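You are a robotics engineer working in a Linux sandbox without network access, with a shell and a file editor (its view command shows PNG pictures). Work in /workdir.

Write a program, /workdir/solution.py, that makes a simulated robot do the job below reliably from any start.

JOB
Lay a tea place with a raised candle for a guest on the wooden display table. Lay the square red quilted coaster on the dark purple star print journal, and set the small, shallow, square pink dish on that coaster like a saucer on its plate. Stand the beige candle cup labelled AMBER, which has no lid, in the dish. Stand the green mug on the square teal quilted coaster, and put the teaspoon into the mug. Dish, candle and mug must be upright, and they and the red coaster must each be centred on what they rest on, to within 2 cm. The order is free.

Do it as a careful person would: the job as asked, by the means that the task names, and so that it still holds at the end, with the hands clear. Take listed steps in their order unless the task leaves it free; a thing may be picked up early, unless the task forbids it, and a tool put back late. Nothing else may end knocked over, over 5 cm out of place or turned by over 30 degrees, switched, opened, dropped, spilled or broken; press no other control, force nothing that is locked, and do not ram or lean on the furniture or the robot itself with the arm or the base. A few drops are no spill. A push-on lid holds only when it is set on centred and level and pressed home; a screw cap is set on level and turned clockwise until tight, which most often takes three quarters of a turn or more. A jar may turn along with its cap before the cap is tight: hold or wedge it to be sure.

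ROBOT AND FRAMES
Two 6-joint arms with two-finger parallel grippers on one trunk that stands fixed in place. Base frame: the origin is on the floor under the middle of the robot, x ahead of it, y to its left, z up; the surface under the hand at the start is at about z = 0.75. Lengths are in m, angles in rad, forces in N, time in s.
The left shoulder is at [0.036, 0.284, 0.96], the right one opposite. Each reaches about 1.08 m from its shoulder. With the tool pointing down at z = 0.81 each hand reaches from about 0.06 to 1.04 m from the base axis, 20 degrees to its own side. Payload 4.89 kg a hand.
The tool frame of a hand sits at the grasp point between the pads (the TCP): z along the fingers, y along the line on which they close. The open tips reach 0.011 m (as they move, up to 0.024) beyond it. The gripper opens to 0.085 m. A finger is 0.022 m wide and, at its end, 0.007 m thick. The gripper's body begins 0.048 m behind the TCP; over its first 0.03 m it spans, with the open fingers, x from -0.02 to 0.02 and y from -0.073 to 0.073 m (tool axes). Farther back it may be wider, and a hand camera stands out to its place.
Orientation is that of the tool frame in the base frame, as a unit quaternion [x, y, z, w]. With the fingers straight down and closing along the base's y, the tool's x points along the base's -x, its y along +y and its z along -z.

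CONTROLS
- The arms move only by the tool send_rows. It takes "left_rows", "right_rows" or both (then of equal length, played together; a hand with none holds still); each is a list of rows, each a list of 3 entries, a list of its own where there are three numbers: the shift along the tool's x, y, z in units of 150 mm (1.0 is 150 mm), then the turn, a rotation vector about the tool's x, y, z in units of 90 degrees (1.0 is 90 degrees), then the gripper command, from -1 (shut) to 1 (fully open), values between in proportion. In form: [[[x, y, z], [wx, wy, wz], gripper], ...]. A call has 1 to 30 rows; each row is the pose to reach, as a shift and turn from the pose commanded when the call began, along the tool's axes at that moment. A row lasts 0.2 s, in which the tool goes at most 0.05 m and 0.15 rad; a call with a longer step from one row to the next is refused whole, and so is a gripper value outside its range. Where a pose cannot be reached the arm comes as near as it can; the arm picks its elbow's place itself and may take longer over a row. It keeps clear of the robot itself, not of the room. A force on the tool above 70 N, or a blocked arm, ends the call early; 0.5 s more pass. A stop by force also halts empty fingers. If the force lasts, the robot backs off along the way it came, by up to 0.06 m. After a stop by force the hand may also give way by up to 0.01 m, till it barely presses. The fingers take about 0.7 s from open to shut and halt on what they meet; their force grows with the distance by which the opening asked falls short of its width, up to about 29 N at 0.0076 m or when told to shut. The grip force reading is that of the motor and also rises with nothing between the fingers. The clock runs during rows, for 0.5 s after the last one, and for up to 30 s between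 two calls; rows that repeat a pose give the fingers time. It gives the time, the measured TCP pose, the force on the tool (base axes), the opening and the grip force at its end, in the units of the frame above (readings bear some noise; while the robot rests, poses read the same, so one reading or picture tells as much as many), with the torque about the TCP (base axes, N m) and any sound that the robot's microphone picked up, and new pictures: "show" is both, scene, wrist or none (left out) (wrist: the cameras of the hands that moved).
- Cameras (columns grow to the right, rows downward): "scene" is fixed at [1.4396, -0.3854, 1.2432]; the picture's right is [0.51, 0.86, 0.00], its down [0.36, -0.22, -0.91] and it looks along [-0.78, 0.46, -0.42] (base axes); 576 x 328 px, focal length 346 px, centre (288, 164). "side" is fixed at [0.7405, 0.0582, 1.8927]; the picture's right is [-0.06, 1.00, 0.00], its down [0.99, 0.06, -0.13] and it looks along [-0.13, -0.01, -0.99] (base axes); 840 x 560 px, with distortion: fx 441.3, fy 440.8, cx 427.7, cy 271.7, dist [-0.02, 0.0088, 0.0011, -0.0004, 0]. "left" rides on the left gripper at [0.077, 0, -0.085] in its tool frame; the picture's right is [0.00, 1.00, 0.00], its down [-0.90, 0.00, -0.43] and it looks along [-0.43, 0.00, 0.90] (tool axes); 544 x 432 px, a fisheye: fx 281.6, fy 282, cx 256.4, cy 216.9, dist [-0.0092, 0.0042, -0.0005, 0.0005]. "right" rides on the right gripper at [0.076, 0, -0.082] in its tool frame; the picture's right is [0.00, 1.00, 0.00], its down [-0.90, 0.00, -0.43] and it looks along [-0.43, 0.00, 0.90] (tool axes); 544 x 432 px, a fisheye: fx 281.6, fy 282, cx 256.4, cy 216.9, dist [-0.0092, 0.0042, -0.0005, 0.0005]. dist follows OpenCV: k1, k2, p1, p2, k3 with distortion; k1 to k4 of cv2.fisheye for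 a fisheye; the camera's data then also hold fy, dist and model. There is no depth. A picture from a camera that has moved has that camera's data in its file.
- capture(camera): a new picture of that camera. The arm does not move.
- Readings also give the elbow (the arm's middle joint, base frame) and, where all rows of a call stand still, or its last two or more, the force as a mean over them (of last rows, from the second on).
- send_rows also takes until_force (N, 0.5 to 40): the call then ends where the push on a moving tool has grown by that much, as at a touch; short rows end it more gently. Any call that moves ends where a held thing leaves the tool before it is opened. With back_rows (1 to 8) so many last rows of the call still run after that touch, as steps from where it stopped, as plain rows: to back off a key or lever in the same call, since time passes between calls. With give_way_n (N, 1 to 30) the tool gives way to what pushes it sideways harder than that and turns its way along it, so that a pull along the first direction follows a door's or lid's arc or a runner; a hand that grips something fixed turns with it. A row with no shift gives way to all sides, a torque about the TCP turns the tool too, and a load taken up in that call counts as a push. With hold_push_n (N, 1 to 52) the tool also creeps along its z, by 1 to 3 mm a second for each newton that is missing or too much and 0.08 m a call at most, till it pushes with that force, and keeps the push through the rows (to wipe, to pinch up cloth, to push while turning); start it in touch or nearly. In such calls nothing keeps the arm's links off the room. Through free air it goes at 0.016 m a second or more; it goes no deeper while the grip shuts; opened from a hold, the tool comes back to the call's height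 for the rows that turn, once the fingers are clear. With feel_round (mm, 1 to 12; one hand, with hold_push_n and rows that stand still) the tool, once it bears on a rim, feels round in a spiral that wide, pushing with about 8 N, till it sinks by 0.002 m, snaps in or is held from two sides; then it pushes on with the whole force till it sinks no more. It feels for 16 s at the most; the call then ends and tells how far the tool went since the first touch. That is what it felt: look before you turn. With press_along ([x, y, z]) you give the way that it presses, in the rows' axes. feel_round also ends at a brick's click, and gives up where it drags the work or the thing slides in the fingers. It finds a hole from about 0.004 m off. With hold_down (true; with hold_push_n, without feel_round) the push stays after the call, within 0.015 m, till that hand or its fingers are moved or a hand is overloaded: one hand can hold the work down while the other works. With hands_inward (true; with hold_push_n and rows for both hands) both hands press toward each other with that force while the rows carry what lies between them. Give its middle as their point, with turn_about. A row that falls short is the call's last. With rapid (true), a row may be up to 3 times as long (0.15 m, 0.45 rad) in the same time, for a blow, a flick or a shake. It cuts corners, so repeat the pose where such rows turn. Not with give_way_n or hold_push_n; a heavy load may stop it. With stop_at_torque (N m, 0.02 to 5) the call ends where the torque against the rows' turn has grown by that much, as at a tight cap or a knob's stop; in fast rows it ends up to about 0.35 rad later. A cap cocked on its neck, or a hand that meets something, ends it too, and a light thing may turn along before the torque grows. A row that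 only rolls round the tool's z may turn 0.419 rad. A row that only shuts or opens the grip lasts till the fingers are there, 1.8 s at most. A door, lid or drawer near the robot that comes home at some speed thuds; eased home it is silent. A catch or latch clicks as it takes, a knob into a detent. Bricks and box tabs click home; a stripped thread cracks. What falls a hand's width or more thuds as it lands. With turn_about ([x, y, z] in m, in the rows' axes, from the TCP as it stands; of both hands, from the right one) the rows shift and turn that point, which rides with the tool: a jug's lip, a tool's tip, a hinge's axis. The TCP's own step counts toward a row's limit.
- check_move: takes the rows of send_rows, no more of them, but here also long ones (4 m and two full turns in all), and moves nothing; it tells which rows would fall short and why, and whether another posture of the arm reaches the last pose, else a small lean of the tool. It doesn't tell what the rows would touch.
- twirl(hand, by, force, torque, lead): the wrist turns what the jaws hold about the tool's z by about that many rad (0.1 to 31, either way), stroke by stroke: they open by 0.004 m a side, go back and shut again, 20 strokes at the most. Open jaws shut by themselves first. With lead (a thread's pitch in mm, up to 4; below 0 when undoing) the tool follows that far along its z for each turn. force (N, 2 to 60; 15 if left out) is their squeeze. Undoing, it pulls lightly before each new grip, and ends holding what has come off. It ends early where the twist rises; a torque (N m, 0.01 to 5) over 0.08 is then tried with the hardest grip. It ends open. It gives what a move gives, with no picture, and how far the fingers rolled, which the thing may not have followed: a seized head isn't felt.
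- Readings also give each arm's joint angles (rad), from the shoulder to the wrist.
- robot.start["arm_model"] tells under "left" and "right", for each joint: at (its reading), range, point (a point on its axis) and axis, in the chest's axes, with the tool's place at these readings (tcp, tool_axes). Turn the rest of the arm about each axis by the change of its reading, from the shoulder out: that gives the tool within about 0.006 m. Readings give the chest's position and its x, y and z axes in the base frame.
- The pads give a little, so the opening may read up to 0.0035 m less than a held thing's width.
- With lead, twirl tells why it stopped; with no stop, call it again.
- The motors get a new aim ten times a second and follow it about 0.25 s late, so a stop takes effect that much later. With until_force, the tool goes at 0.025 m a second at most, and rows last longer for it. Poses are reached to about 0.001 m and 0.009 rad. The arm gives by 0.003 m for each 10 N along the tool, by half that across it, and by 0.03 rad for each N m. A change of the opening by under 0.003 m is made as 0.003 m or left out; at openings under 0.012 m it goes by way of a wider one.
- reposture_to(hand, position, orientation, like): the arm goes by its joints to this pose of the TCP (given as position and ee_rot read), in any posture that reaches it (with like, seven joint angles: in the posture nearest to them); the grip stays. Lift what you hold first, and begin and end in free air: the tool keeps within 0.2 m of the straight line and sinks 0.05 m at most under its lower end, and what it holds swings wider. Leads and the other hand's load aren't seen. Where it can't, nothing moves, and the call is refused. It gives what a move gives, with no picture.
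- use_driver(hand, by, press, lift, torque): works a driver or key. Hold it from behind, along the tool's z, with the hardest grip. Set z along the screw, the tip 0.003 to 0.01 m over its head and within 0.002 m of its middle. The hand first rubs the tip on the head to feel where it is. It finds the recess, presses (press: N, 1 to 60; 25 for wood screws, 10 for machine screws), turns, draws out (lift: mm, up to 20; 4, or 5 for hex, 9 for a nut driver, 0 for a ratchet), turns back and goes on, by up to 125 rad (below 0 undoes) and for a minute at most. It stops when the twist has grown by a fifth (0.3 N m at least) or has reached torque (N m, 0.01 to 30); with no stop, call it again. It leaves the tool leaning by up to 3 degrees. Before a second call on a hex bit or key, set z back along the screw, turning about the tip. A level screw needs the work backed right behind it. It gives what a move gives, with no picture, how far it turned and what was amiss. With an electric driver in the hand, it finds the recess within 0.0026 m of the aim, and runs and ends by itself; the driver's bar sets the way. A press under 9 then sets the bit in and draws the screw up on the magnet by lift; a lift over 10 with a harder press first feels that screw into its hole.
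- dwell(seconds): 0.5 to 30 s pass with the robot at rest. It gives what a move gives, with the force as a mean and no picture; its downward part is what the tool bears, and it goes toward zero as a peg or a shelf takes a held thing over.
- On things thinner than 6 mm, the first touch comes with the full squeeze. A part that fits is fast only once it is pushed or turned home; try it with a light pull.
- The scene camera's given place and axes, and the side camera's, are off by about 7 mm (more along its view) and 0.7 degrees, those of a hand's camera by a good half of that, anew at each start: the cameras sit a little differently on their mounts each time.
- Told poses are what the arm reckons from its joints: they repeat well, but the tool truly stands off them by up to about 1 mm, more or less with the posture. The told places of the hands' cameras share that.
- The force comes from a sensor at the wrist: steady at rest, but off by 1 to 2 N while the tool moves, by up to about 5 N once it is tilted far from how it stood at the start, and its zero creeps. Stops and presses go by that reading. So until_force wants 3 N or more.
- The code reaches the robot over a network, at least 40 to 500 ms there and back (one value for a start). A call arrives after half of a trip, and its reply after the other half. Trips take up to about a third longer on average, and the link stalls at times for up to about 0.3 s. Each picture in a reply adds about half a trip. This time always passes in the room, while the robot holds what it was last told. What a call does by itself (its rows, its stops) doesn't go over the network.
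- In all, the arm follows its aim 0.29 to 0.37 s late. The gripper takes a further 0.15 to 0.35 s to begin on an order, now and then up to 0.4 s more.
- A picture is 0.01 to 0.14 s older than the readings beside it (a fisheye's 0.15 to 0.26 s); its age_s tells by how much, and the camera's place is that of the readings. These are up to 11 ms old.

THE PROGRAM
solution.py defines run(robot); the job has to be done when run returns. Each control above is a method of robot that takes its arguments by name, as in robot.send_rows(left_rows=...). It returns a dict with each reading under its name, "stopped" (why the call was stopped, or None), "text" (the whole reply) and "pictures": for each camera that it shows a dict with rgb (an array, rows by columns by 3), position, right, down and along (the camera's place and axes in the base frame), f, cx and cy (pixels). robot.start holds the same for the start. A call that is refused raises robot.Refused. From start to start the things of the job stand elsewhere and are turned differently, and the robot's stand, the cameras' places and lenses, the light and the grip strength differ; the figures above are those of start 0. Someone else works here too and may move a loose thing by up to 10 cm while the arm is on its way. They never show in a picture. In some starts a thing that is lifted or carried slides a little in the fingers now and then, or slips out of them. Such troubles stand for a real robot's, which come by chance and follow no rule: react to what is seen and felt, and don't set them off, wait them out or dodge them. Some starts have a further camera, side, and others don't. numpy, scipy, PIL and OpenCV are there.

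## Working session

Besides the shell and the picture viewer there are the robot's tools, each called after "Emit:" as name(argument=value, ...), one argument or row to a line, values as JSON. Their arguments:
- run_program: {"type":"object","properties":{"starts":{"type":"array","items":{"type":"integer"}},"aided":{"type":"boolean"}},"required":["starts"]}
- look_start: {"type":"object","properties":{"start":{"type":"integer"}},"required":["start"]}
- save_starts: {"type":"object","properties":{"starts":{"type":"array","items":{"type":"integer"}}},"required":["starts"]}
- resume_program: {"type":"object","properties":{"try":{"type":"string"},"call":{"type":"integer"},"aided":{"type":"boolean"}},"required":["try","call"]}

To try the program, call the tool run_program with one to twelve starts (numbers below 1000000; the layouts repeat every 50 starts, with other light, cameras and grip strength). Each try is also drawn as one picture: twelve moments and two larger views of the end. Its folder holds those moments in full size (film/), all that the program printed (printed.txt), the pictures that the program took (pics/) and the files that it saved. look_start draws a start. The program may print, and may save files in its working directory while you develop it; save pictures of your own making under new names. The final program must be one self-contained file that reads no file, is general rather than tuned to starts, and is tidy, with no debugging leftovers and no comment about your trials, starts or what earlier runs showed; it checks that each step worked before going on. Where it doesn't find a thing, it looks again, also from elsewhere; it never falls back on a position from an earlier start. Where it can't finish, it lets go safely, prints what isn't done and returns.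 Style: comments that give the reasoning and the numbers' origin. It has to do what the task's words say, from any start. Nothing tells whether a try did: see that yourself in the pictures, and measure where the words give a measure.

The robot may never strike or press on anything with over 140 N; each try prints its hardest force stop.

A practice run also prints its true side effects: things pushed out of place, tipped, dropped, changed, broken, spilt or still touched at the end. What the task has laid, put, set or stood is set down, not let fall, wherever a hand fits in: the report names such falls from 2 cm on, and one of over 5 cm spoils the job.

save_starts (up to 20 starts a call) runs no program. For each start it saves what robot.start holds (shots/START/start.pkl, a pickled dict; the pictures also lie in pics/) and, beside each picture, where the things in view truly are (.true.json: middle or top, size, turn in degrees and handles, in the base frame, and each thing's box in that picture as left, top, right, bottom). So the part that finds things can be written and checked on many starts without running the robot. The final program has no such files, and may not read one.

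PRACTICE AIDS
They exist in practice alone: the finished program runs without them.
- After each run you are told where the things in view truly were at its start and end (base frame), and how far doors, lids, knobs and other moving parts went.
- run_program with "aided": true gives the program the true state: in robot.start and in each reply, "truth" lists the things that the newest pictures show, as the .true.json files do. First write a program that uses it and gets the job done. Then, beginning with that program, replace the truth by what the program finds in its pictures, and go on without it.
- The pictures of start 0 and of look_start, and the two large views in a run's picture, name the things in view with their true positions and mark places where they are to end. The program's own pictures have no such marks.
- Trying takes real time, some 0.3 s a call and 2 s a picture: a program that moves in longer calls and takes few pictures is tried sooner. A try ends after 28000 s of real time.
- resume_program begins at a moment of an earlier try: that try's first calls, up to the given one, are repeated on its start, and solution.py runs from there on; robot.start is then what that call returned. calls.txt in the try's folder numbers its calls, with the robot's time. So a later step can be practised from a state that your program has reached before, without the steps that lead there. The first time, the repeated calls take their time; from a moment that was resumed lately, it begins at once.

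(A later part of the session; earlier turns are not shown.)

View /workdir/view/a.png

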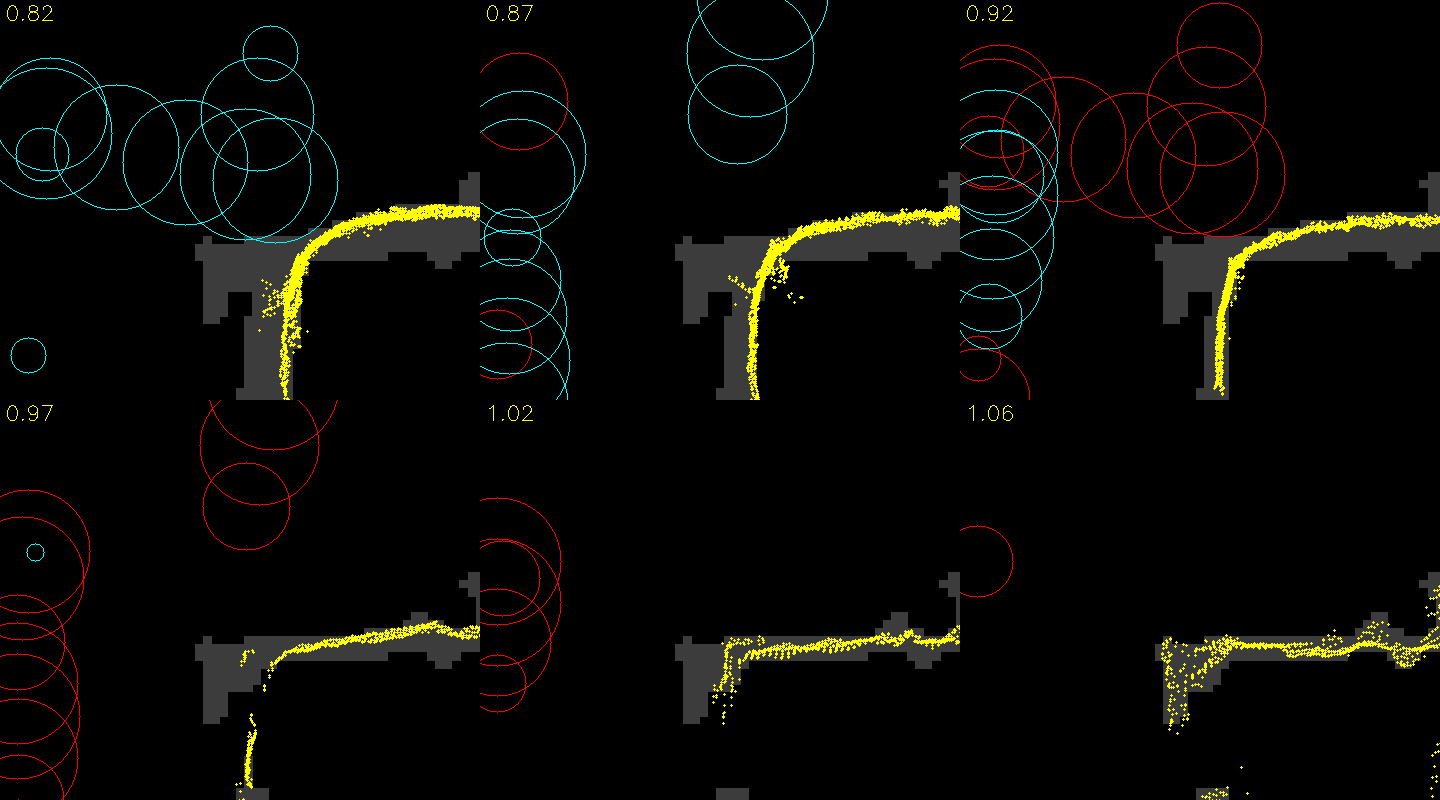

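```bash
cd /workdir; wc -l src/*.py dev/*.py; cat src/g_job.py
```

```text
   223 src/a_geom.py
   225 src/b_view.py
   153 src/c_things.py
   203 src/cc_find.py
   127 src/d_world.py
   171 src/e_rig.py
   234 src/f_plan.py
   487 src/g_job.py
    77 dev/aided.py
    24 dev/brief.py
     3 dev/build.py
     5 dev/closeups.py
    62 dev/common.py
    23 dev/diag.py
     5 dev/ed.py
   105 dev/exp_clamp.py
    24 dev/feas.py
    29 dev/mapview.py
    15 dev/mk_held.py
     5 dev/mont.py
    20 dev/offl.py
    18 dev/recs.py
    18 dev/resume_red.py
    11 dev/slices.py
  1823 dev/sol.py
     3 dev/stub_aided.py
    22 dev/t_bag.py
    20 dev/t_bias.py
    25 dev/t_bind.py
    11 dev/t_bind2.py
    12 dev/t_cand.py
    20 dev/t_cloud.py
    12 dev/t_dish.py
    20 dev/t_draw.py
    15 dev/t_find.py
     7 dev/t_held.py
    13 dev/t_insp.py
     9 dev/t_lean.py
    10 dev/t_map.py
     6 dev/t_mask.py
    17 dev/t_replay.py
    21 dev/t_route.py
    16 dev/t_seat.py
    34 dev/t_slide.py
    13 dev/t_slide2.py
    33 dev/t_slide3.py
    11 dev/t_spoon.py
    25 dev/t_track.py
    23 dev/t_watch.py
    26 dev/t_watch2.py
    27 dev/t_watch3.py
    54 dev/xlib.py
  4595 total


# ---------------------------------------------------------------- keeping track of the things

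class Watcher(Rig):
    """The robot with its eyes open: it finds the things and notices when one has been moved."""

    # Where the survey looks from near by, as (hand, x, y, toward which side in degrees): the middle
    # of the table from four sides, which pins down the cameras' mounts, its sides and its far half.
    STATIONS = (("left", 0.53, 0.08, -90), ("left", 0.52, 0.3, 90), ("left", 0.5, 0.12, 130), ("left", 0.86, 0.04, -25),
                ("right", 0.53, 0.02, 100), ("right", 0.52, -0.28, -90), ("right", 0.5, 0.0, -60), ("right", 0.9, 0.06, 20))
    ASIDE = pose((0, -STEREO_STEP / 2, 0))

    def __init__(self, robot):
        super().__init__(robot)
        self.things = self.world.things
        self.unsure = {}  # for each thing that wants a closer look, the frames in which it may be

    def note(self, name, frame, views):
        self.things[name] = facing_handle(frame, views) if name == "mug" else frame

    def stereo(self, hands):
        """For each hand a pair of views, from where it is and from a step beside that."""
        first = [self.view(hand) for hand in hands]
        self.move({hand: self.tool(hand) @ pose((0, STEREO_STEP, 0)) for hand in hands}, settle=3)
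        return [(view, self.view(view.hand)) for view in first]

    def face(self, hand, target, azimuth, distance=0.3):
        """Bring a hand to where it sees the target from about that side. Returns whether it got there."""
        tool = self.viewpoint(hand, target, math.radians(azimuth), distance)
        if tool is not None:
            with suppress(Trouble):
                self.move({hand: self.route(hand, tool @ self.ASIDE)}, settle=3)
                return True
        return False

    def survey(self):
        """Calibrate the cameras, find the things and map what else stands on the table."""
        pairs = []
        # Nothing may be known of the table yet, so the first looks are from the height at which
        # the hands start: one straight down and one ahead, at what is tall.
        for place, azimuth, tilt in (((0.45, 0.28, 1.1), 0, 0), ((0.5, 0.3, 1.19), -10, 55)):
            self.move({hand: pose(np.multiply(place, (1, side, 1)), tool_axes(*np.radians([side * azimuth, tilt]))) @ self.ASIDE
                       for hand, side in zip(HANDS, (1, -1))}, settle=3)
            pairs += self.stereo(HANDS)
        self.world.map_clutter(clutter_points(pairs))
        self.move(PARK)
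        for hand, x, y, azimuth in self.STATIONS:
            self.park([OTHER[hand]])
            # A survey that is repeated looks from somewhat elsewhere.
            stray = self.random.uniform(-1, 1, 3) * (0.05, 0.05, 30) * bool(self.things)
            if self.face(hand, np.array([x + stray[0], y + stray[1], TABLE_Z]), azimuth + stray[2], 0.34):
                pairs += self.stereo([hand])
        views = [view for pair in pairs for view in pair]
        calibrate(views, self.mounts)
        for name in ("mug", "candle", "dish", "journal", "teal", "red", "spoon"):  # tall ones hide low ones
            self.locate(name, views[::2])
        self.world.map_clutter(clutter_points(pairs))

    def locate(self, name, views):
        """Look for a thing all over the table."""
        fits = search(name, views, self.things)
        if name in self.things:
            fits.append(refind(name, self.things[name], views, self.things))
        fits = sorted((found for found in fits if found.match > 0.25), key=lambda found: -found.match)
        if fits and fits[0].match > SURE_MATCH and fits[0].blur < 0.001:
            self.note(name, fits[0].frame, views)
        else:
            self.unsure[name] = [found.frame for found in fits[:3]]

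    def inspect(self, name):
        """Look for a thing from near by and from several sides, wherever it may be."""
        best, best_views = Fit(None, FAIR_MATCH, 0.0, 0.0), None
        for frame in self.unsure.pop(name):
            near, far = HANDS if frame[1, 3] > 0 else HANDS[::-1]
            inward, views = -1 if near == "left" else 1, []
            for hand, azimuth in ((near, 60), (near, -40), (far, -60), (near, 150)):
                if best.match > SURE_MATCH:
                    break
                self.park([OTHER[hand]])
                if self.face(hand, frame[:3, 3] + SHAPES[name].height / 2 * UP, inward * azimuth):
                    views.append(self.view(hand))
                    found = refind(name, frame, views, self.things) if len(views) > 1 else best
                    if found.match > best.match and found.blur < 0.003:
                        best, best_views = found, list(views)
        if best_views:
            self.note(name, best.frame, best_views)
            self.watch(best_views, name)
            self.world.map_clutter(self.world.cloud)
        else:
            self.things.pop(name, None)

    def watch(self, views, skip=None):
        """Check the things against new pictures. Returns their fits, and the names of those that moved."""
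        fits, moved = {}, []
        for name in [name for name in SHAPES if name in self.things and name != skip]:
            found = fits[name] = refind(name, self.things[name], views, self.things)
            if found.match > SURE_MATCH and moved_by(name, found.frame, self.things[name]) > 0.005 + 3 * found.blur:
                self.note(name, found.frame, views)
                self.unsure[name] = [found.frame]
                moved.append(name)
        return fits, moved

    def follow(self, name, hands):
        """Look at a thing with these hands. Returns whether it, and all else, is where it was taken to be."""
        fits, moved = self.watch([self.view(hand) for hand in hands])
        if name and name not in moved and fits[name].blur < 0.004:
            if fits[name].match < FAIR_MATCH:
                self.unsure[name] = [self.things[name]]
                return False
            self.things[name] = fits[name].frame
        return not moved


# ---------------------------------------------------------------- handling them

# The clamp's force is far above the 2 N by which the readings waver, and the coaster is stiff.
CLAMP = dict(hold_push_n=16, hands_inward=True)


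class Handler(Watcher):
    """The steps of moving a thing. Each one acts, checks, and raises Trouble if the check fails."""

    def rise(self, hands, by, speed):
        self.move({hand: shifted(self.tool(hand), by * UP) for hand in hands}, speed=speed)

    def lower(self, tools, beyond=0.0):
        """Go down gently to these poses, or beyond. Returns how far above them a touch came, or None."""
        touched = self.play({hand: shifted(tool, -beyond * UP) for hand, tool in tools.items()}, speed=0.01, until_force=4)
        return np.mean([self.tool(hand)[2, 3] - tool[2, 3] for hand, tool in tools.items()]) if touched else None

    def approach(self, plan):
        """Bring the hands over the thing, and see that all still stands as it did in the plan."""
        self.park()
        self.grip({hand: plan.opening for hand in plan.holds})
        for hand, tool in plan.tools(self.things[plan.name], HOVER).items():
            path = self.route(hand, tool)
            # Before the fingers come down to the height of the mug, they look what is below.
            high = max(np.flatnonzero(path[:, 2, 3] > TABLE_Z + 0.135), default=0) + 1
            self.move({hand: path[:high]})
            if high < len(path):
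                if not self.follow(None, [hand]):
                    raise Trouble("something has been moved")
                self.move({hand: path[high:]})
        if not self.follow(plan.name, plan.holds):
            raise Trouble("something has been moved")

    def pick(self, plan):
        """Take a thing with one hand."""
        frame, (hand,) = self.things[plan.name], plan.holds
        tool = plan.tools(frame)[hand]
        tips = tool[2, 3] - finger_drop(plan.opening, math.acos(min(1.0, -tool[2, 2])))
        above = frame[2, 3] + SHAPES[plan.name].height + 0.008 - tips
        self.move({hand: shifted(tool, above * UP)}, speed=0.1)
        # The spoon's handle is so low that the table is felt first.
        touch = self.lower({hand: tool}, beyond=0.005 if plan.name == "spoon" else 0.0)
        if touch is not None:
            if touch > 0.003:
                raise Trouble("a finger met something on its way down")
            self.rise([hand], 0.0015, 0.02)
        self.grip({hand: 0.0})
        self.check_width(plan)
        plan.holds[hand] = inverse(frame) @ self.tool(hand)

    def clamp(self, plan):
        """Take the red coaster between both hands."""
        frame = self.things["red"]

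        def spread(by, lift):
            return {hand: tool @ pose((by, 0, 0)) for hand, tool in plan.tools(frame, lift).items()}

        play = float(np.clip(plan.gap / 2, 0.004, 0.007))
        self.move(spread(play, 0.024), speed=0.1)
        touch = self.lower(spread(play, -0.001), beyond=0.004)
        if touch is None and frame[2, 3] > TABLE_Z + 0.01:
            touch = 0.0  # it overhangs the journal, and the fingers are in the air
        if touch is None or touch > 0.003:
            raise Trouble("the fingers did not come down beside it")
        self.move(spread(play, touch), speed=0.02, settle=1)
        self.move(spread(0.0005, touch), speed=0.02)
        self.play({hand: self.tool(hand) for hand in HANDS}, settle=10, **CLAMP)
        self.check_width(plan)
        plan.holds = {hand: shifted(hold, touch * UP) for hand, hold in plan.holds.items()}
        self.things["red"] = self.held_frame(plan)

    def width(self, plan):
        if len(plan.holds) == 2:
            return apart(self.tool("left"), self.tool("right"))
        return self.opening(*plan.holds)

    def check_width(self, plan):
        if not -min(0.005, 0.7 * plan.width) < self.width(plan) - plan.width < 0.005:
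            raise Trouble("it is not in the fingers")

    def held_frame(self, plan):
        frames = [self.tool(hand) @ inverse(hold) for hand, hold in plan.holds.items()]
        if len(frames) == 1:
            return frames[0]
        middle = (self.tool("left") + self.tool("right"))[:3, 3] / 2
        height = middle[2] - plan.holds["left"][2, 3]
        return pose((*middle[:2], height), yaw_turn(yaw_of(frames[0] + frames[1])))

    def check_seat(self, plan, view):
        """See whether a thing has slid in the fingers, and if so take note of how it sits now."""
        expected, fits = self.held_frame(plan), []
        for slide in np.arange(0, 0.03, 0.004):
            fits.append(fit(plan.name, shifted(expected, -slide * UP), [view], self.things, 0.003, in_hand=True))
            if fits[0].match > SURE_MATCH and moved_by(plan.name, fits[0].frame, expected) < 0.003:
                return False
        found = max(fits, key=lambda f: f.match)
        if found.match > FAIR_MATCH and moved_by(plan.name, found.frame, expected) < 0.003:
            return False
        hold = inverse(found.frame) @ view.tool
        bite = SHAPES[plan.name].height - hold[2, 3] + finger_drop(plan.width, math.acos(min(1.0, -hold[2, 2])))
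        if found.match < FAIR_MATCH or bite < 0.009:
            raise Trouble("it has slid too far in the fingers")
        plan.holds[view.hand], self.things[plan.name] = hold, found.frame
        return True

    def shift(self, plan, frames, speed):
        """Move the held thing through these frames."""
        try:
            if len(plan.holds) == 2:
                self.bear(plan, frames)
            else:
                self.move(plan.tools(frames), speed=speed)
        finally:
            self.things[plan.name] = self.held_frame(plan)
        self.check_width(plan)

    def bear(self, plan, frames):
        """Move the clamped coaster, slowly, since the pressing hands follow it only so fast.

        The rows are counted along level axes at the coaster's middle, not along the hands' own,
        which yield to the clamp; and they take out most of any difference in the hands' heights.
        """
        now = self.held_frame(plan)
        frames = np.concatenate([now[None], np.reshape(frames, (-1, 4, 4))])
        paths = {}
        for hand, hold in plan.holds.items():
            sag = now[2, 3] + hold[2, 3] - self.tool(hand)[2, 3]
            paths[hand] = shifted(frames @ pose(axes=hold[:3, :3]), np.linspace(0, 0.7 * sag, len(frames))[:, None] * UP)
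        origins = {hand: path[0] for hand, path in paths.items()}
        middle = (now[:3, 3] - self.tool("right")[:3, 3]) @ origins["right"][:3, :3]
        stopped = self.send(rows_along(paths, 0.025, 1), origins, turn_about=middle.tolist(), **CLAMP)
        if stopped:
            raise Trouble(stopped.split(";")[0])

    def review(self, plan, arrived):
        """Look at the load and at what is around it. Returns whether its way must be planned anew."""
        views, support = [self.view(hand) for hand in plan.holds], plan.support
        slid = SHAPES[plan.name].vessel and self.check_seat(plan, views[0])
        fits, moved = self.watch(views, plan.name)
        if arrived and support and support not in moved:
            idle = OTHER[views[0].hand]
            if fits[support].match < FAIR_MATCH and idle not in plan.holds:
                if self.face(idle, self.things[support][:3, 3], -60 if idle == "left" else 60, 0.36):
                    fits, moved = self.watch(views + [self.view(idle)], plan.name)
                self.park([idle])
            found = fits[support]
            if found.match < 0.3 and found.blur < 0.004:
                self.unsure[support] = [self.things[support]]
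                raise Trouble(f"the {SHAPES[support].label} is not where it was")
            if found.match > SURE_MATCH and found.blur < 0.002 and support not in moved:
                plan.goal = found.frame @ inverse(self.things[support]) @ plan.goal
                self.things[support] = found.frame
        if moved and support:
            redirect(self.world, plan, goals_for(plan.name, self.things))
        return slid or bool(moved)

    def carry(self, plan, watchful=True):
        """Carry the held thing to just above its goal, stage by stage."""
        for _ in range(8):
            frames, count = carry_route(self.world, plan, self.random), 1
            if frames is None:
                raise Trouble("there is no clear way for it")
            while True:
                self.shift(plan, frames[:count], 0.04 if count == 1 else 0.1)
                frames = frames[count:]
                if watchful and self.review(plan, not len(frames)):
                    break
                if not len(frames):
                    return
                count = next_stage(self.world, plan.name, frames)
        raise Trouble("its way kept changing")

    def set_down(self, plan):
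        """Lower the held thing until it rests on its goal."""
        if len(plan.holds) == 2:  # the clamp cannot stop at a touch, but it has felt the table's height
            self.shift(plan, levelled(plan.goal, self.held_frame(plan)[2, 3]), 0.025)
            self.shift(plan, shifted(plan.goal, 0.001 * UP), 0.025)
            return
        # The candle has 2 mm of play in the dish; if it lands on the rim, it tries toward each corner.
        corners = 0.0026 * heading(yaw_of(self.things["dish"]) + np.pi / 4 + np.pi / 2 * np.array([0, 2, 1, 3])) \
            if plan.support == "dish" else ()
        for offset in (np.zeros(3), *corners):
            goal = shifted(plan.goal, offset)
            self.shift(plan, shifted(goal, (self.held_frame(plan)[2, 3] - goal[2, 3]) * UP), 0.05)
            # The spoon turns in the fingers before its touch can be felt, so it goes by height alone.
            touch = self.lower(plan.tools(goal), beyond=0.0 if plan.name == "spoon" else 0.008)
            self.things[plan.name] = self.held_frame(plan)
            self.check_width(plan)
            if plan.name == "spoon" and (touch is None or touch < 0.025):
                return
            if touch is not None and touch > 0.005 and plan.name != "spoon":
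                self.check_seat(plan, self.view(*plan.holds))
            if touch is not None and self.things[plan.name][2, 3] - goal[2, 3] < 0.009:
                return
            self.rise(plan.holds, 0.008, 0.03)
        raise Trouble("it did not come to rest where it should")

    def put_aside(self, plan):
        """Get rid of the load safely: on the nearest bare spot, or else right where it is."""
        with suppress(Trouble):
            self.check_width(plan)
            self.things[plan.name] = self.held_frame(plan)
            plan.goal = settled(plan.name, self.things[plan.name], self.things)
            with suppress(Trouble):
                redirect(self.world, plan, free_places(self.world, plan.name))
                self.carry(plan, watchful=False)
            self.check_width(plan)
            here = self.held_frame(plan)
            ground = settled(plan.name, here, self.things)[2, 3]
            down = shifted(here, (ground - apply(here, SHAPES[plan.name].skin())[:, 2].min()) * UP)
            if len(plan.holds) == 2:
                self.shift(plan, down, 0.025)
            else:
                self.lower(plan.tools(down), beyond=0.004)
                self.things[plan.name] = self.held_frame(plan)

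    def let_go(self, plan):
        if len(plan.holds) == 2:  # the arms are bent by the clamp, so it takes a few steps to undo
            for _ in range(4):
                self.play({hand: self.tool(hand) @ pose((0.004, 0, 0)) for hand in HANDS}, speed=0.02)
                if abs(self.width(plan) - plan.width) > 0.008:
                    break
        else:
            self.grip({hand: plan.opening for hand in plan.holds})
        self.rise(plan.holds, HOVER, 0.08)
        self.follow(plan.name, plan.holds)

    def transfer(self, plan):
        """Move a thing as planned. Whatever happens, the hands end empty and above it."""
        self.approach(plan)
        try:
            if plan.name == "red":
                self.clamp(plan)
            else:
                self.pick(plan)
            try:
                self.carry(plan)
                self.set_down(plan)
            except Trouble:
                self.put_aside(plan)
                raise
        except Trouble:
            self.unsure[plan.name] = [self.things[plan.name]]
            raise
        finally:
            self.let_go(plan)

    def slide(self, plan):
        """Draw the red coaster along the table under two fingertips."""
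        self.approach(plan)
        start = self.things["red"]
        try:
            self.move(plan.tools(start, 0.024), speed=0.1)
            touch = self.lower(plan.tools(start), beyond=0.004)
            if touch is None or touch > SHAPES["journal"].height:  # it may lie askew on the journal
                raise Trouble("the fingers did not come down on it")
            self.play({hand: self.tool(hand) for hand in plan.holds}, settle=4, hold_push_n=5)
            self.play(plan.tools(between(start, plan.goal, np.linspace(0.25, 1, 4)), touch), speed=0.025, hold_push_n=5)
            self.things["red"] = plan.goal
        finally:
            self.let_go(plan)


# ---------------------------------------------------------------- the job

class Job(Handler):
    """Does whatever the latest pictures show to be left, until nothing is or nothing helps."""

    TRIES, SURVEYS = 12, 5  # for each thing, and in all

    def __init__(self, robot):
        super().__init__(robot)
        self.failures, self.surveys = dict.fromkeys(SUPPORT, 0), 0

    def placed(self, name):
        """Whether a thing is where the job wants it; the job's 2 cm are cut for errors of sight."""
        support = SUPPORT[name]
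        if name not in self.things or support not in self.things or (support in SUPPORT and not self.placed(support)):
            return False
        frame, under = self.things[name], self.things[support]
        if name == "spoon":
            return leans(frame) and apart(frame, under) < SHAPES["mug"].corner
        if name == "mug":  # by its axis, and by its middle with the handle
            return max(apart(frame, under), apart(frame @ pose((0.0185, 0, 0)), under)) < 0.017
        return apart(frame, under) < (0.006 if name == "candle" else 0.012)

    def left(self):
        return [name for name in SUPPORT if not self.placed(name)]

    def plan(self, name, goals):
        return plan_move(self.world, name, goals, self.random, min(0.001 + 0.002 * self.failures[name], 0.009))

    def make_room(self, name):
        """Move aside a thing that is not yet placed and stands close to this one or to its goal."""
        ends = (name, SUPPORT[name])
        for other in ("spoon", "candle", "mug", "dish"):
            if other in self.things and other not in ends and not self.placed(other) \
                    and min(apart(self.things[other], self.things[end]) for end in ends) < 0.19:
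                plan = self.plan(other, free_places(self.world, other, ends))
                if plan is not None and apart(plan.goal, self.things[other]) > 0.03:
                    self.transfer(plan)
                    return

    def put(self, name):
        """Move one thing to where it belongs."""
        plan = self.plan(name, goals_for(name, self.things))
        if name == "red" and (plan is None or plan.gap < 0.01):
            slide = plan_slide(self.world)
            if slide is not None:
                self.slide(slide)
                plan = self.plan(name, goals_for(name, self.things))
        if plan is None:
            if self.failures[name]:
                self.make_room(name)
            raise Trouble("there is no room to handle it")
        self.transfer(plan)
        if name in ("candle", "spoon"):  # these finish a stack, which is then looked at from all round
            self.unsure[name] = [self.things[name]]

    def look_around(self):
        """Survey the table and take a closer look at whatever is in doubt."""
        if self.surveys:
            self.park()
        self.surveys += 1
        self.survey()

    def step(self):
        """Do the next thing that there is to do. Returns whether to go on."""
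        if self.unsure:
            self.inspect(min(self.unsure, key=list(SHAPES).index))
            return True
        if self.world.top is None and len(self.things) > 3:
            self.world.top = Delaunay([frame[:2, 3] for frame in self.things.values()], qhull_options="QJ")
        left = self.left()
        if not left:
            self.park()
            return not self.follow(None, HANDS)
        due = [name for name in left if SUPPORT[name] not in left and self.failures[name] < self.TRIES]
        ready = [name for name in due if name in self.things and SUPPORT[name] in self.things and self.world.top]
        if not ready:
            if not due or self.surveys >= self.SURVEYS:
                return False
            self.look_around()
            return True
        name = min(ready, key=self.failures.get)
        try:
            self.put(name)
        except Trouble as trouble:
            print(f"{SHAPES[name].label}: {trouble}")
        if not self.placed(name):
            self.failures[name] += 1
            if self.failures[name] % 4 == 0 and self.surveys < self.SURVEYS:
                self.look_around()  # the map of what is in the way may be out of date
        return True

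    def work(self):
        for _ in range(120):
            try:
                if not self.step():
                    break
            except Trouble as trouble:
                print(trouble)
        with suppress(Trouble):
            self.park()


def run(robot):
    job = Job(robot)
    job.work()
    for name in job.left():
        print(f"Not done: the {SHAPES[name].label} is not seen in its place on the {SHAPES[SUPPORT[name]].label}.")
    if not job.left():
        print("The tea place is laid.")
```

```bash
cd /workdir; cat src/a_geom.py src/e_rig.py
```

```text
import itertools
import math
from collections import namedtuple
from contextlib import suppress
from dataclasses import dataclass

import cv2
import numpy as np
from scipy import ndimage, optimize
from scipy.spatial import Delaunay
from scipy.spatial.transform import Rotation

HANDS = ("left", "right")
OTHER = {"left": "right", "right": "left"}
UP = np.array([0.0, 0.0, 1.0])
TABLE_Z = 0.75  # given; wherever a millimetre counts, the height is felt
OPEN = 0.085    # the jaws' full opening


# ---------------------------------------------------------------- poses
# A pose is a 4 x 4 matrix; most functions take stacks of them.

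def unit(v):
    return v / np.maximum(np.linalg.norm(v, axis=-1, keepdims=True), 1e-12)


def pose(position=(0, 0, 0), axes=np.eye(3)):
    position, axes = np.asarray(position, float), np.asarray(axes, float)
    out = np.zeros(np.broadcast_shapes(position.shape[:-1], axes.shape[:-2]) + (4, 4))
    out[..., :3, :3], out[..., :3, 3], out[..., 3, 3] = axes, position, 1.0
    return out


def turn(vector):
    vector = np.asarray(vector, float)
    return Rotation.from_rotvec(vector.reshape(-1, 3)).as_matrix().reshape(vector.shape + (3,))


def turn_vector(axes):
    return Rotation.from_matrix(axes.reshape(-1, 3, 3)).as_rotvec().reshape(axes.shape[:-1])


def yaw_turn(angle):
    return turn(np.multiply.outer(angle, UP))


def yaw_of(frame):
    return np.arctan2(frame[..., 1, 0], frame[..., 0, 0])


def heading(angle):
    return np.stack([np.cos(angle), np.sin(angle), np.zeros_like(angle, float)], -1)


def wrap(angle, period=2 * np.pi):
    return (angle + period / 2) % period - period / 2


def inverse(frame):
    back = np.swapaxes(frame[..., :3, :3], -1, -2)
    return pose(-np.einsum("...ij,...j->...i", back, frame[..., :3, 3]), back)


def apply(frame, points):
    """Points (n, 3) given in a frame, or in each of a stack of frames."""
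    return points @ np.swapaxes(frame[..., :3, :3], -1, -2) + frame[..., None, :3, 3]


def shifted(frame, by):
    return pose(frame[..., :3, 3] + by, frame[..., :3, :3])


def tool_axes(azimuth, tilt=0.0, flip=0.0):
    """Fingers leaning by tilt from straight down toward the azimuth, closing on a level line.

    The hand camera is behind the fingers and looks toward the azimuth; flip = 1 turns the
    tool half round, which brings the camera to the upper side of a leaning hand.
    """
    lean = turn(np.multiply.outer(-np.asarray(tilt, float), [0.0, 1.0, 0.0]))
    return yaw_turn(azimuth) @ lean @ np.diag([-1.0, 1.0, -1.0]) @ yaw_turn(np.pi * np.asarray(flip))


def withdrawn(tools, lift):
    """Tool poses raised by lift. A leaning hand backs off too, at half its lean: that spares reach."""
    way = UP - tools[..., :3, 2]
    return shifted(tools, lift * way / way[..., 2:])


def levelled(frame, height):
    return pose((*frame[:2, 3], height), yaw_turn(yaw_of(frame)))


def between(a, b, shares):
    """Poses on the straight way from a to b; the shares become the last axis of the stack."""
    shares = np.asarray(shares, float)[:, None]
    swing = turn_vector(b[..., :3, :3] @ np.swapaxes(a[..., :3, :3], -1, -2))
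    way = b[..., :3, 3] - a[..., :3, 3]
    return pose(a[..., None, :3, 3] + shares * way[..., None, :],
                turn(shares * swing[..., None, :]) @ a[..., None, :3, :3])


def grid(*choices):
    """All combinations of the choices, as one flat array for each."""
    return [c.ravel() for c in np.meshgrid(*[np.asarray(c, float) for c in choices], indexing="ij")]


# ---------------------------------------------------------------- the arm's shape

def fingertip(opening):
    """How far the tips reach past the TCP: they swing on 57 mm links, 11 mm open, 24 mm shut."""
    return math.sqrt(0.057 ** 2 - (opening / 2 - 0.006) ** 2) - 0.0327


def hand_balls(opening):
    """The hand as balls (x, y, z, radius) in tool axes, measured in the other hand's pictures."""
    tip, half = fingertip(opening), opening / 2
    balls = []
    for side in (-1, 1):
        for x in (-0.0075, 0.0, 0.0075):  # a pad, 22 x 7 mm at its end
            balls.append((x, side * (half + 0.0035), tip - 0.0035, 0.0035))
        for x, back in itertools.product((-0.0045, 0.0045), (0.014, 0.028)):  # the finger behind it
            balls.append((x, side * (half + 0.007), tip - back, 0.007))
        knuckle = np.array([0.0, side * (half + 0.016), tip - 0.046, 0.015])
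        elbow = np.array([0.0, side * (0.05 + half * 0.2), -0.06 - half * 0.55, 0.014])
        balls += [knuckle, (knuckle + elbow) / 2, elbow]
        balls.append((0.0, side * 0.018, -0.066, 0.02))  # the palm
    balls += [(0.0, 0.0, z, 0.04) for z in (-0.1, -0.13, -0.16)]
    balls += [(0.079, 0.0, -0.096, 0.022), (0.055, 0.0, -0.11, 0.012)]  # camera and stalk
    balls.append((-0.04, 0.0, -0.097, 0.024))  # a box on the body's other side
    return np.array(balls)


class Arm:
    """Closed-form kinematics. The right arm is solved as the mirror image of the left one."""

    # Balls along the links: (from point, to point, shares of the way, radius); radii as seen
    # in pictures of the arm. The points are those that Arm.skeleton returns.
    LINKS = ((0, 1, np.linspace(0.3, 1, 5), 0.056), (1, 2, (0.5, 1.0), 0.058),
             (2, 3, np.linspace(0.15, 1, 9), 0.042), (3, 4, (-0.15, 0.3, 0.65), 0.04),
             (4, 5, (-0.3, 0.0, 0.35, 0.7), 0.042), (5, 6, (-0.12, 0.0, 0.12, 0.24), 0.041))
    LONG_LINK_BALLS = 16  # so many of them are on the upper arm and the forearm

    def __init__(self, hand, start):
        model = start["arm_model"][hand]
        self.mirror = np.array([1.0, 1.0 if hand == "left" else -1.0, 1.0])
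        point = np.array(model["point"]) * self.mirror
        across = np.array(model["axis"][1]) * self.mirror * self.mirror[1]
        along_tool = np.array(model["tool_axes"][2]) * self.mirror
        self.base = point[0] + np.array(start["chest position"]) * self.mirror
        self.limits = np.delete(np.array(model["range"]), 2, axis=0)  # the third entry is no joint
        self.offsets = [(point[k] - point[0]) @ across for k in (1, 3, 5)]
        self.upper = np.linalg.norm(np.cross(point[3] - point[1], across))
        self.fore = np.linalg.norm(np.cross(point[4] - point[3], across))
        to_tcp = np.array(model["tcp"]) * self.mirror - point[5]
        self.tool = to_tcp @ along_tool
        self.wrist = np.linalg.norm(np.cross(to_tcp, along_tool))

    def _mirrored(self, frame):
        signs = np.append(self.mirror, 1.0)
        return frame * signs[:, None] * signs

    def skeleton(self, joints):
        """Shoulder, both ends of the elbow, three wrist points and TCP; and the tool's pose."""
        q = [joints[..., k, None] for k in range(6)]
        ahead = heading(-joints[..., 0])
        across = np.cross(UP, ahead)

        def slope(angle):
            return np.sin(angle) * ahead + np.cos(angle) * UP

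        shoulder = self.base + self.offsets[0] * across
        elbow = self.base + self.offsets[1] * across + self.upper * slope(q[1])
        wrist1 = elbow + self.fore * slope(q[1] + q[2])
        wrist2 = wrist1 + (self.offsets[2] - self.offsets[1]) * across
        axis5 = slope(q[1] + q[2] - q[3] + np.pi / 2)
        wrist3 = wrist2 + self.wrist * axis5
        z = np.cross(across, axis5) * np.sin(q[4]) - across * np.cos(q[4])
        x = np.cross(z, axis5) * np.sin(q[5]) - axis5 * np.cos(q[5])
        tcp = wrist3 + self.tool * z
        points = [shoulder, shoulder + self.upper * slope(q[1]), elbow, wrist1, wrist2, wrist3, tcp]
        tool = pose(tcp, np.stack([x, np.cross(z, x), z], -1))
        return np.stack(points, -2) * self.mirror, self._mirrored(tool)

    def solve(self, tool):
        """Joint angles in the posture the arm starts in, and the reach to spare in m.

        The spare is negative where the pose is out of reach, close to a joint's end, or close to
        the wrist's singular line; a radian counts as 0.2 m in it.
        """
        tool = self._mirrored(tool)
        x, z = tool[..., :3, 0], tool[..., :3, 2]
        wrist3 = tool[..., :3, 3] - self.tool * z - self.base
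        radius = np.maximum(np.hypot(wrist3[..., 0], wrist3[..., 1]), 0.2)
        q1 = np.arcsin(self.offsets[2] / radius) - np.arctan2(wrist3[..., 1], wrist3[..., 0])
        ahead = heading(-q1)
        across = np.cross(UP, ahead)
        axis5 = unit(np.cross(z, across))
        wrist2 = wrist3 - self.wrist * axis5
        out, high = (wrist2 * ahead).sum(-1), wrist2[..., 2]
        span = np.hypot(out, high)
        bend = (span ** 2 - self.upper ** 2 - self.fore ** 2) / (2 * self.upper * self.fore)
        q3 = np.arccos(np.clip(bend, -1, 1))
        q2 = np.arctan2(out, high) - np.arctan2(self.fore * np.sin(q3), self.upper + self.fore * np.cos(q3))
        middle = self.limits[3].mean()
        q4 = middle + wrap(q2 + q3 + np.pi / 2 - np.arctan2((axis5 * ahead).sum(-1), axis5[..., 2]) - middle)
        q5 = np.arccos(np.clip(-(z * across).sum(-1), -1, 1))
        q6 = np.arctan2((x * np.cross(z, axis5)).sum(-1), -(x * axis5).sum(-1))
        joints = np.stack([q1, q2, q3, q4, q5, q6], -1)
        room = np.minimum(joints - self.limits[:, 0], self.limits[:, 1] - joints)
        room[..., 2] = self.limits[2, 1] - q3  # the stretched end is covered by the span
        room[..., 4] = np.minimum(q5, np.pi - q5) - 0.25
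        spare = np.minimum(self.upper + self.fore - span - 0.002, 0.2 * (room.min(-1) - 0.03))
        return joints, np.minimum(spare, radius - 0.21)

    def link_balls(self, joints):
        """Middles (..., n, 3) and radii (n,) of the balls that cover the links."""
        points, _ = self.skeleton(joints)
        middles, radii = [], []
        for a, b, shares, radius in self.LINKS:
            for share in shares:
                middles.append(points[..., a, :] + share * (points[..., b, :] - points[..., a, :]))
                radii.append(radius)
        return np.stack(middles, -2), np.array(radii)


# ---------------------------------------------------------------- moving the arms

PARK = {hand: pose((0.36, side * 0.45, 1.12), tool_axes(0.0)) for hand, side in zip(HANDS, (1, -1))}
CAMERA_AT = (0.077, 0.0, -0.085)  # in the tool's frame
STEREO_STEP = 0.06


class Trouble(Exception):
    """A step did not go as planned; the job looks again and tries anew."""


def steps_along(path, shift, swing):
    """How many rows of this shift and swing it takes to get to each pose of a path."""
    moved = np.linalg.norm(np.diff(path[..., :3, 3], axis=-2), axis=-1)
    turned = np.linalg.norm(turn_vector(path[..., 1:, :3, :3] @ np.swapaxes(path[..., :-1, :3, :3], -1, -2)), axis=-1)
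    steps = np.cumsum(np.maximum(moved / shift, turned / swing), -1)
    return np.concatenate([np.zeros_like(steps[..., :1]), steps], -1)


def rows_along(paths, speed, settle):
    """The poses, one a row, that lead the hands along their paths in step and then stand still."""
    shift, swing = 0.2 * speed, min(0.125, 0.03 + 0.5 * speed)  # a row lasts 0.2 s
    steps = np.cumsum(np.max([np.diff(steps_along(p, shift, swing), prepend=0) for p in paths.values()], 0))
    # Rows grow and shrink at the ends of a quick move, so that nothing is jerked.
    ramp = [0.35, 0.7] if speed > 0.04 and steps[-1] > 2.5 else []
    sizes = np.array(ramp + [1.0] * max(1, math.ceil(steps[-1] - 2 * sum(ramp))) + ramp[::-1])
    places = np.interp(np.cumsum(sizes) / sizes.sum() * steps[-1], steps, np.arange(len(steps)))
    places = np.append(places[:-1], [len(steps) - 1.0] * (1 + settle))
    legs = np.minimum(places.astype(int), len(steps) - 2)
    return {hand: np.array([between(path[leg], path[leg + 1], [place - leg])[0] for leg, place in zip(legs, places)])
            for hand, path in paths.items()}


def margins(path, ends, end_gaps, full):
    """The gap wanted along a path: the full margin, and less next to an end that is tighter."""
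    away = np.linalg.norm(path[..., None, :3, 3] - ends[:, :3, 3], axis=-1)
    return np.minimum((np.maximum(end_gaps - 0.3 * np.abs(end_gaps), -0.03) + 0.15 * away).min(-1), full)


class Rig:
    """The robot, commanded by poses in the base frame."""

    def __init__(self, robot):
        self.robot, self.reading = robot, robot.start
        self.world = World({hand: Arm(hand, robot.start) for hand in HANDS})
        self.mounts = {hand: np.eye(4) for hand in HANDS}
        self.asked = {hand: OPEN for hand in HANDS}
        self.random = np.random.default_rng(0)

    def tool(self, hand):
        return pose(self.reading[hand + "_position"], Rotation.from_quat(self.reading[hand + "_ee_rot"]).as_matrix())

    def opening(self, hand):
        return float(np.clip(self.reading[hand + "_width"], 0, OPEN))

    def balls(self, hand):
        return self.world.robot_balls(hand, self.tool(hand), self.opening(hand))[0]

    def view(self, hand):
        links = self.balls(hand)[len(hand_balls(OPEN)):][:Arm.LONG_LINK_BALLS]
        return View(hand, self.robot.capture(camera=hand)["pictures"][hand], self.tool(hand), self.opening(hand),
                    np.concatenate([links, self.balls(OTHER[hand])]), self.mounts)

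    def clearance(self, hand, tools, opening=None, **exceptions):
        opening = self.opening(hand) if opening is None else opening
        return self.world.clearance(hand, tools, opening, self.balls(OTHER[hand]), **exceptions)

    def send(self, rows, origins=None, **options):
        """Send each hand's poses as one call, counted from the origins if given. Returns why it stopped."""
        call = {}
        for hand, poses in rows.items():
            local = inverse(origins[hand] if origins else self.tool(hand)) @ poses
            grip = float(np.clip(2 * self.asked[hand] / OPEN - 1, -1, 1))
            call[hand + "_rows"] = [[shift, swing, grip] for shift, swing in zip(
                (local[:, :3, 3] / 0.15).tolist(), (turn_vector(local[:, :3, :3]) / (np.pi / 2)).tolist())]
        try:
            self.reading = self.robot.send_rows(**call, **options)
        except self.robot.Refused as refusal:
            raise Trouble(f"a move was refused: {refusal}") from refusal
        return self.reading["stopped"]

    def play(self, paths, speed=0.2, settle=2, **options):
        """Lead the hands through their lists of poses, in step. Returns why it stopped, or None."""
        rows = rows_along({hand: np.concatenate([self.tool(hand)[None], np.reshape(path, (-1, 4, 4))])
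                           for hand, path in paths.items()}, speed, settle)
        count = len(next(iter(rows.values())))
        for some in np.array_split(np.arange(count), math.ceil(count / 30)):
            stopped = self.send({hand: poses[some] for hand, poses in rows.items()}, **options)
            if stopped:
                return stopped
        return None

    def move(self, paths, **options):
        """Like play, for moves that nothing should stop."""
        stopped = self.play(paths, **options)
        if stopped:
            raise Trouble(stopped.split(";")[0])
        for hand, path in paths.items():
            if np.linalg.norm(self.tool(hand)[:3, 3] - np.reshape(path, (-1, 4, 4))[-1, :3, 3]) > 0.012:
                raise Trouble(f"the {hand} hand fell short of its goal")

    def grip(self, openings):
        """Open or shut the jaws where they stand; a row that only grips waits for the fingers."""
        self.asked.update(openings)
        self.send({hand: self.tool(hand)[None] for hand in openings})

    def free_way(self, hand, start, goal):
        """A clear way for the empty hand, straight in joint space between a few stops; or None."""
        arm = self.world.arms[hand]
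        ends = np.array([start, goal])
        first, last = arm.solve(ends)[0]
        end_gaps = self.clearance(hand, ends)
        best, best_slack = None, -0.004
        for count, stops in ((1, 0), (30, 1), (60, 2), (150, 2)):
            shares = np.sort(self.random.uniform(0, 1, (count, stops, 1)), 1)
            detour = self.random.uniform((-0.2, -0.12, 0.0), (0.04, 0.12, 0.22), (count, stops, 3))
            joints = np.broadcast_to([first, last], (count, 2, 6))
            if stops:
                middle = arm.solve(shifted(arm.skeleton(first + shares * (last - first))[1], detour))[0]
                joints = np.concatenate([joints[:, :1], middle, joints[:, 1:]], 1)
            share = np.linspace(0, 1, 1 + 48 // (stops + 1))[1:, None]
            joints = (joints[:, :-1, None] + share * np.diff(joints, axis=1)[:, :, None]).reshape(count, -1, 6)
            paths = arm.skeleton(joints)[1]
            slack = np.minimum((self.clearance(hand, paths) - margins(paths, ends, end_gaps, 0.03)).min(-1), 0)
            choice = np.argmax(slack * 1000 - steps_along(paths, 0.04, 0.125)[:, -1] / 30)
            if slack[choice] > best_slack:
                best, best_slack = np.concatenate([paths[choice, :-1], goal[None]]), slack[choice]
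            if best_slack == 0:
                break
        return best

    def way_out(self, hand, tool):
        """The straight way that best leads from a tight spot into the open."""
        directions = unit(self.random.normal((-0.6, 0.0, 0.8), 0.6, (80, 1, 3)))
        lines = shifted(tool, directions * np.linspace(0.015, 0.15, 10)[:, None])
        gaps = np.minimum(self.clearance(hand, lines), 0.04)
        return lines[np.argmax(3 * gaps.min(-1) + gaps.mean(-1))]

    def route(self, hand, goal):
        """The poses that lead the empty hand to a goal."""
        path = self.free_way(hand, self.tool(hand), goal)
        if path is not None:
            return path
        leave, arrive = self.way_out(hand, self.tool(hand)), self.way_out(hand, goal)
        path = self.free_way(hand, leave[-1], arrive[-1])
        tightest = min(self.clearance(hand, np.array([self.tool(hand), goal])).min(), 0) - 0.004
        if path is None or self.clearance(hand, np.concatenate([leave, arrive])).min() < tightest:
            raise Trouble(f"the {hand} hand has no clear way")
        return np.concatenate([leave, path, arrive[::-1], goal[None]])

    def park(self, hands=HANDS):
        for hand in sorted(hands, key=lambda h: -self.tool(h)[2, 3]):  # the higher one has the freer way
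            if np.abs(self.tool(hand) - PARK[hand]).max() > 0.02:
                self.move({hand: self.route(hand, PARK[hand])})

    def viewpoint(self, hand, target, azimuth, distance=0.32):
        """A free pose from which a hand sees the target, from about that side; or None."""
        off, tilt, scale = grid(np.radians([0, -20, 20, -45, 45, -80, 80, -120, 120, 180]),
                                np.radians([0, 15, 30, 45]), (0.85, 1.0, 1.2, 1.45))
        axes = tool_axes(azimuth + off, tilt)
        # The picture is free of fingers 17 degrees from the tool's z, toward their side.
        sight = axes @ (-math.sin(0.3), 0, math.cos(0.3)) * distance * scale[:, None]
        tools = pose(target - sight - axes @ CAMERA_AT, axes)
        gap = np.minimum(*[self.clearance(hand, tools @ pose((0, side * STEREO_STEP / 2, 0))) for side in (-1, 1)])
        line = target - unit(sight)[:, None] * np.arange(0.1, 0.26, 0.03)[:, None]
        free = self.world.room(line).min(-1)
        score = np.minimum(gap, 0.05) + np.minimum(free, 0.02) - 0.012 * np.abs(off) - 0.006 * tilt - 0.03 * np.abs(scale - 1)
        score[gap < 0.015] = -1
        return tools[np.argmax(score)] if score.max() > -1 else None
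```

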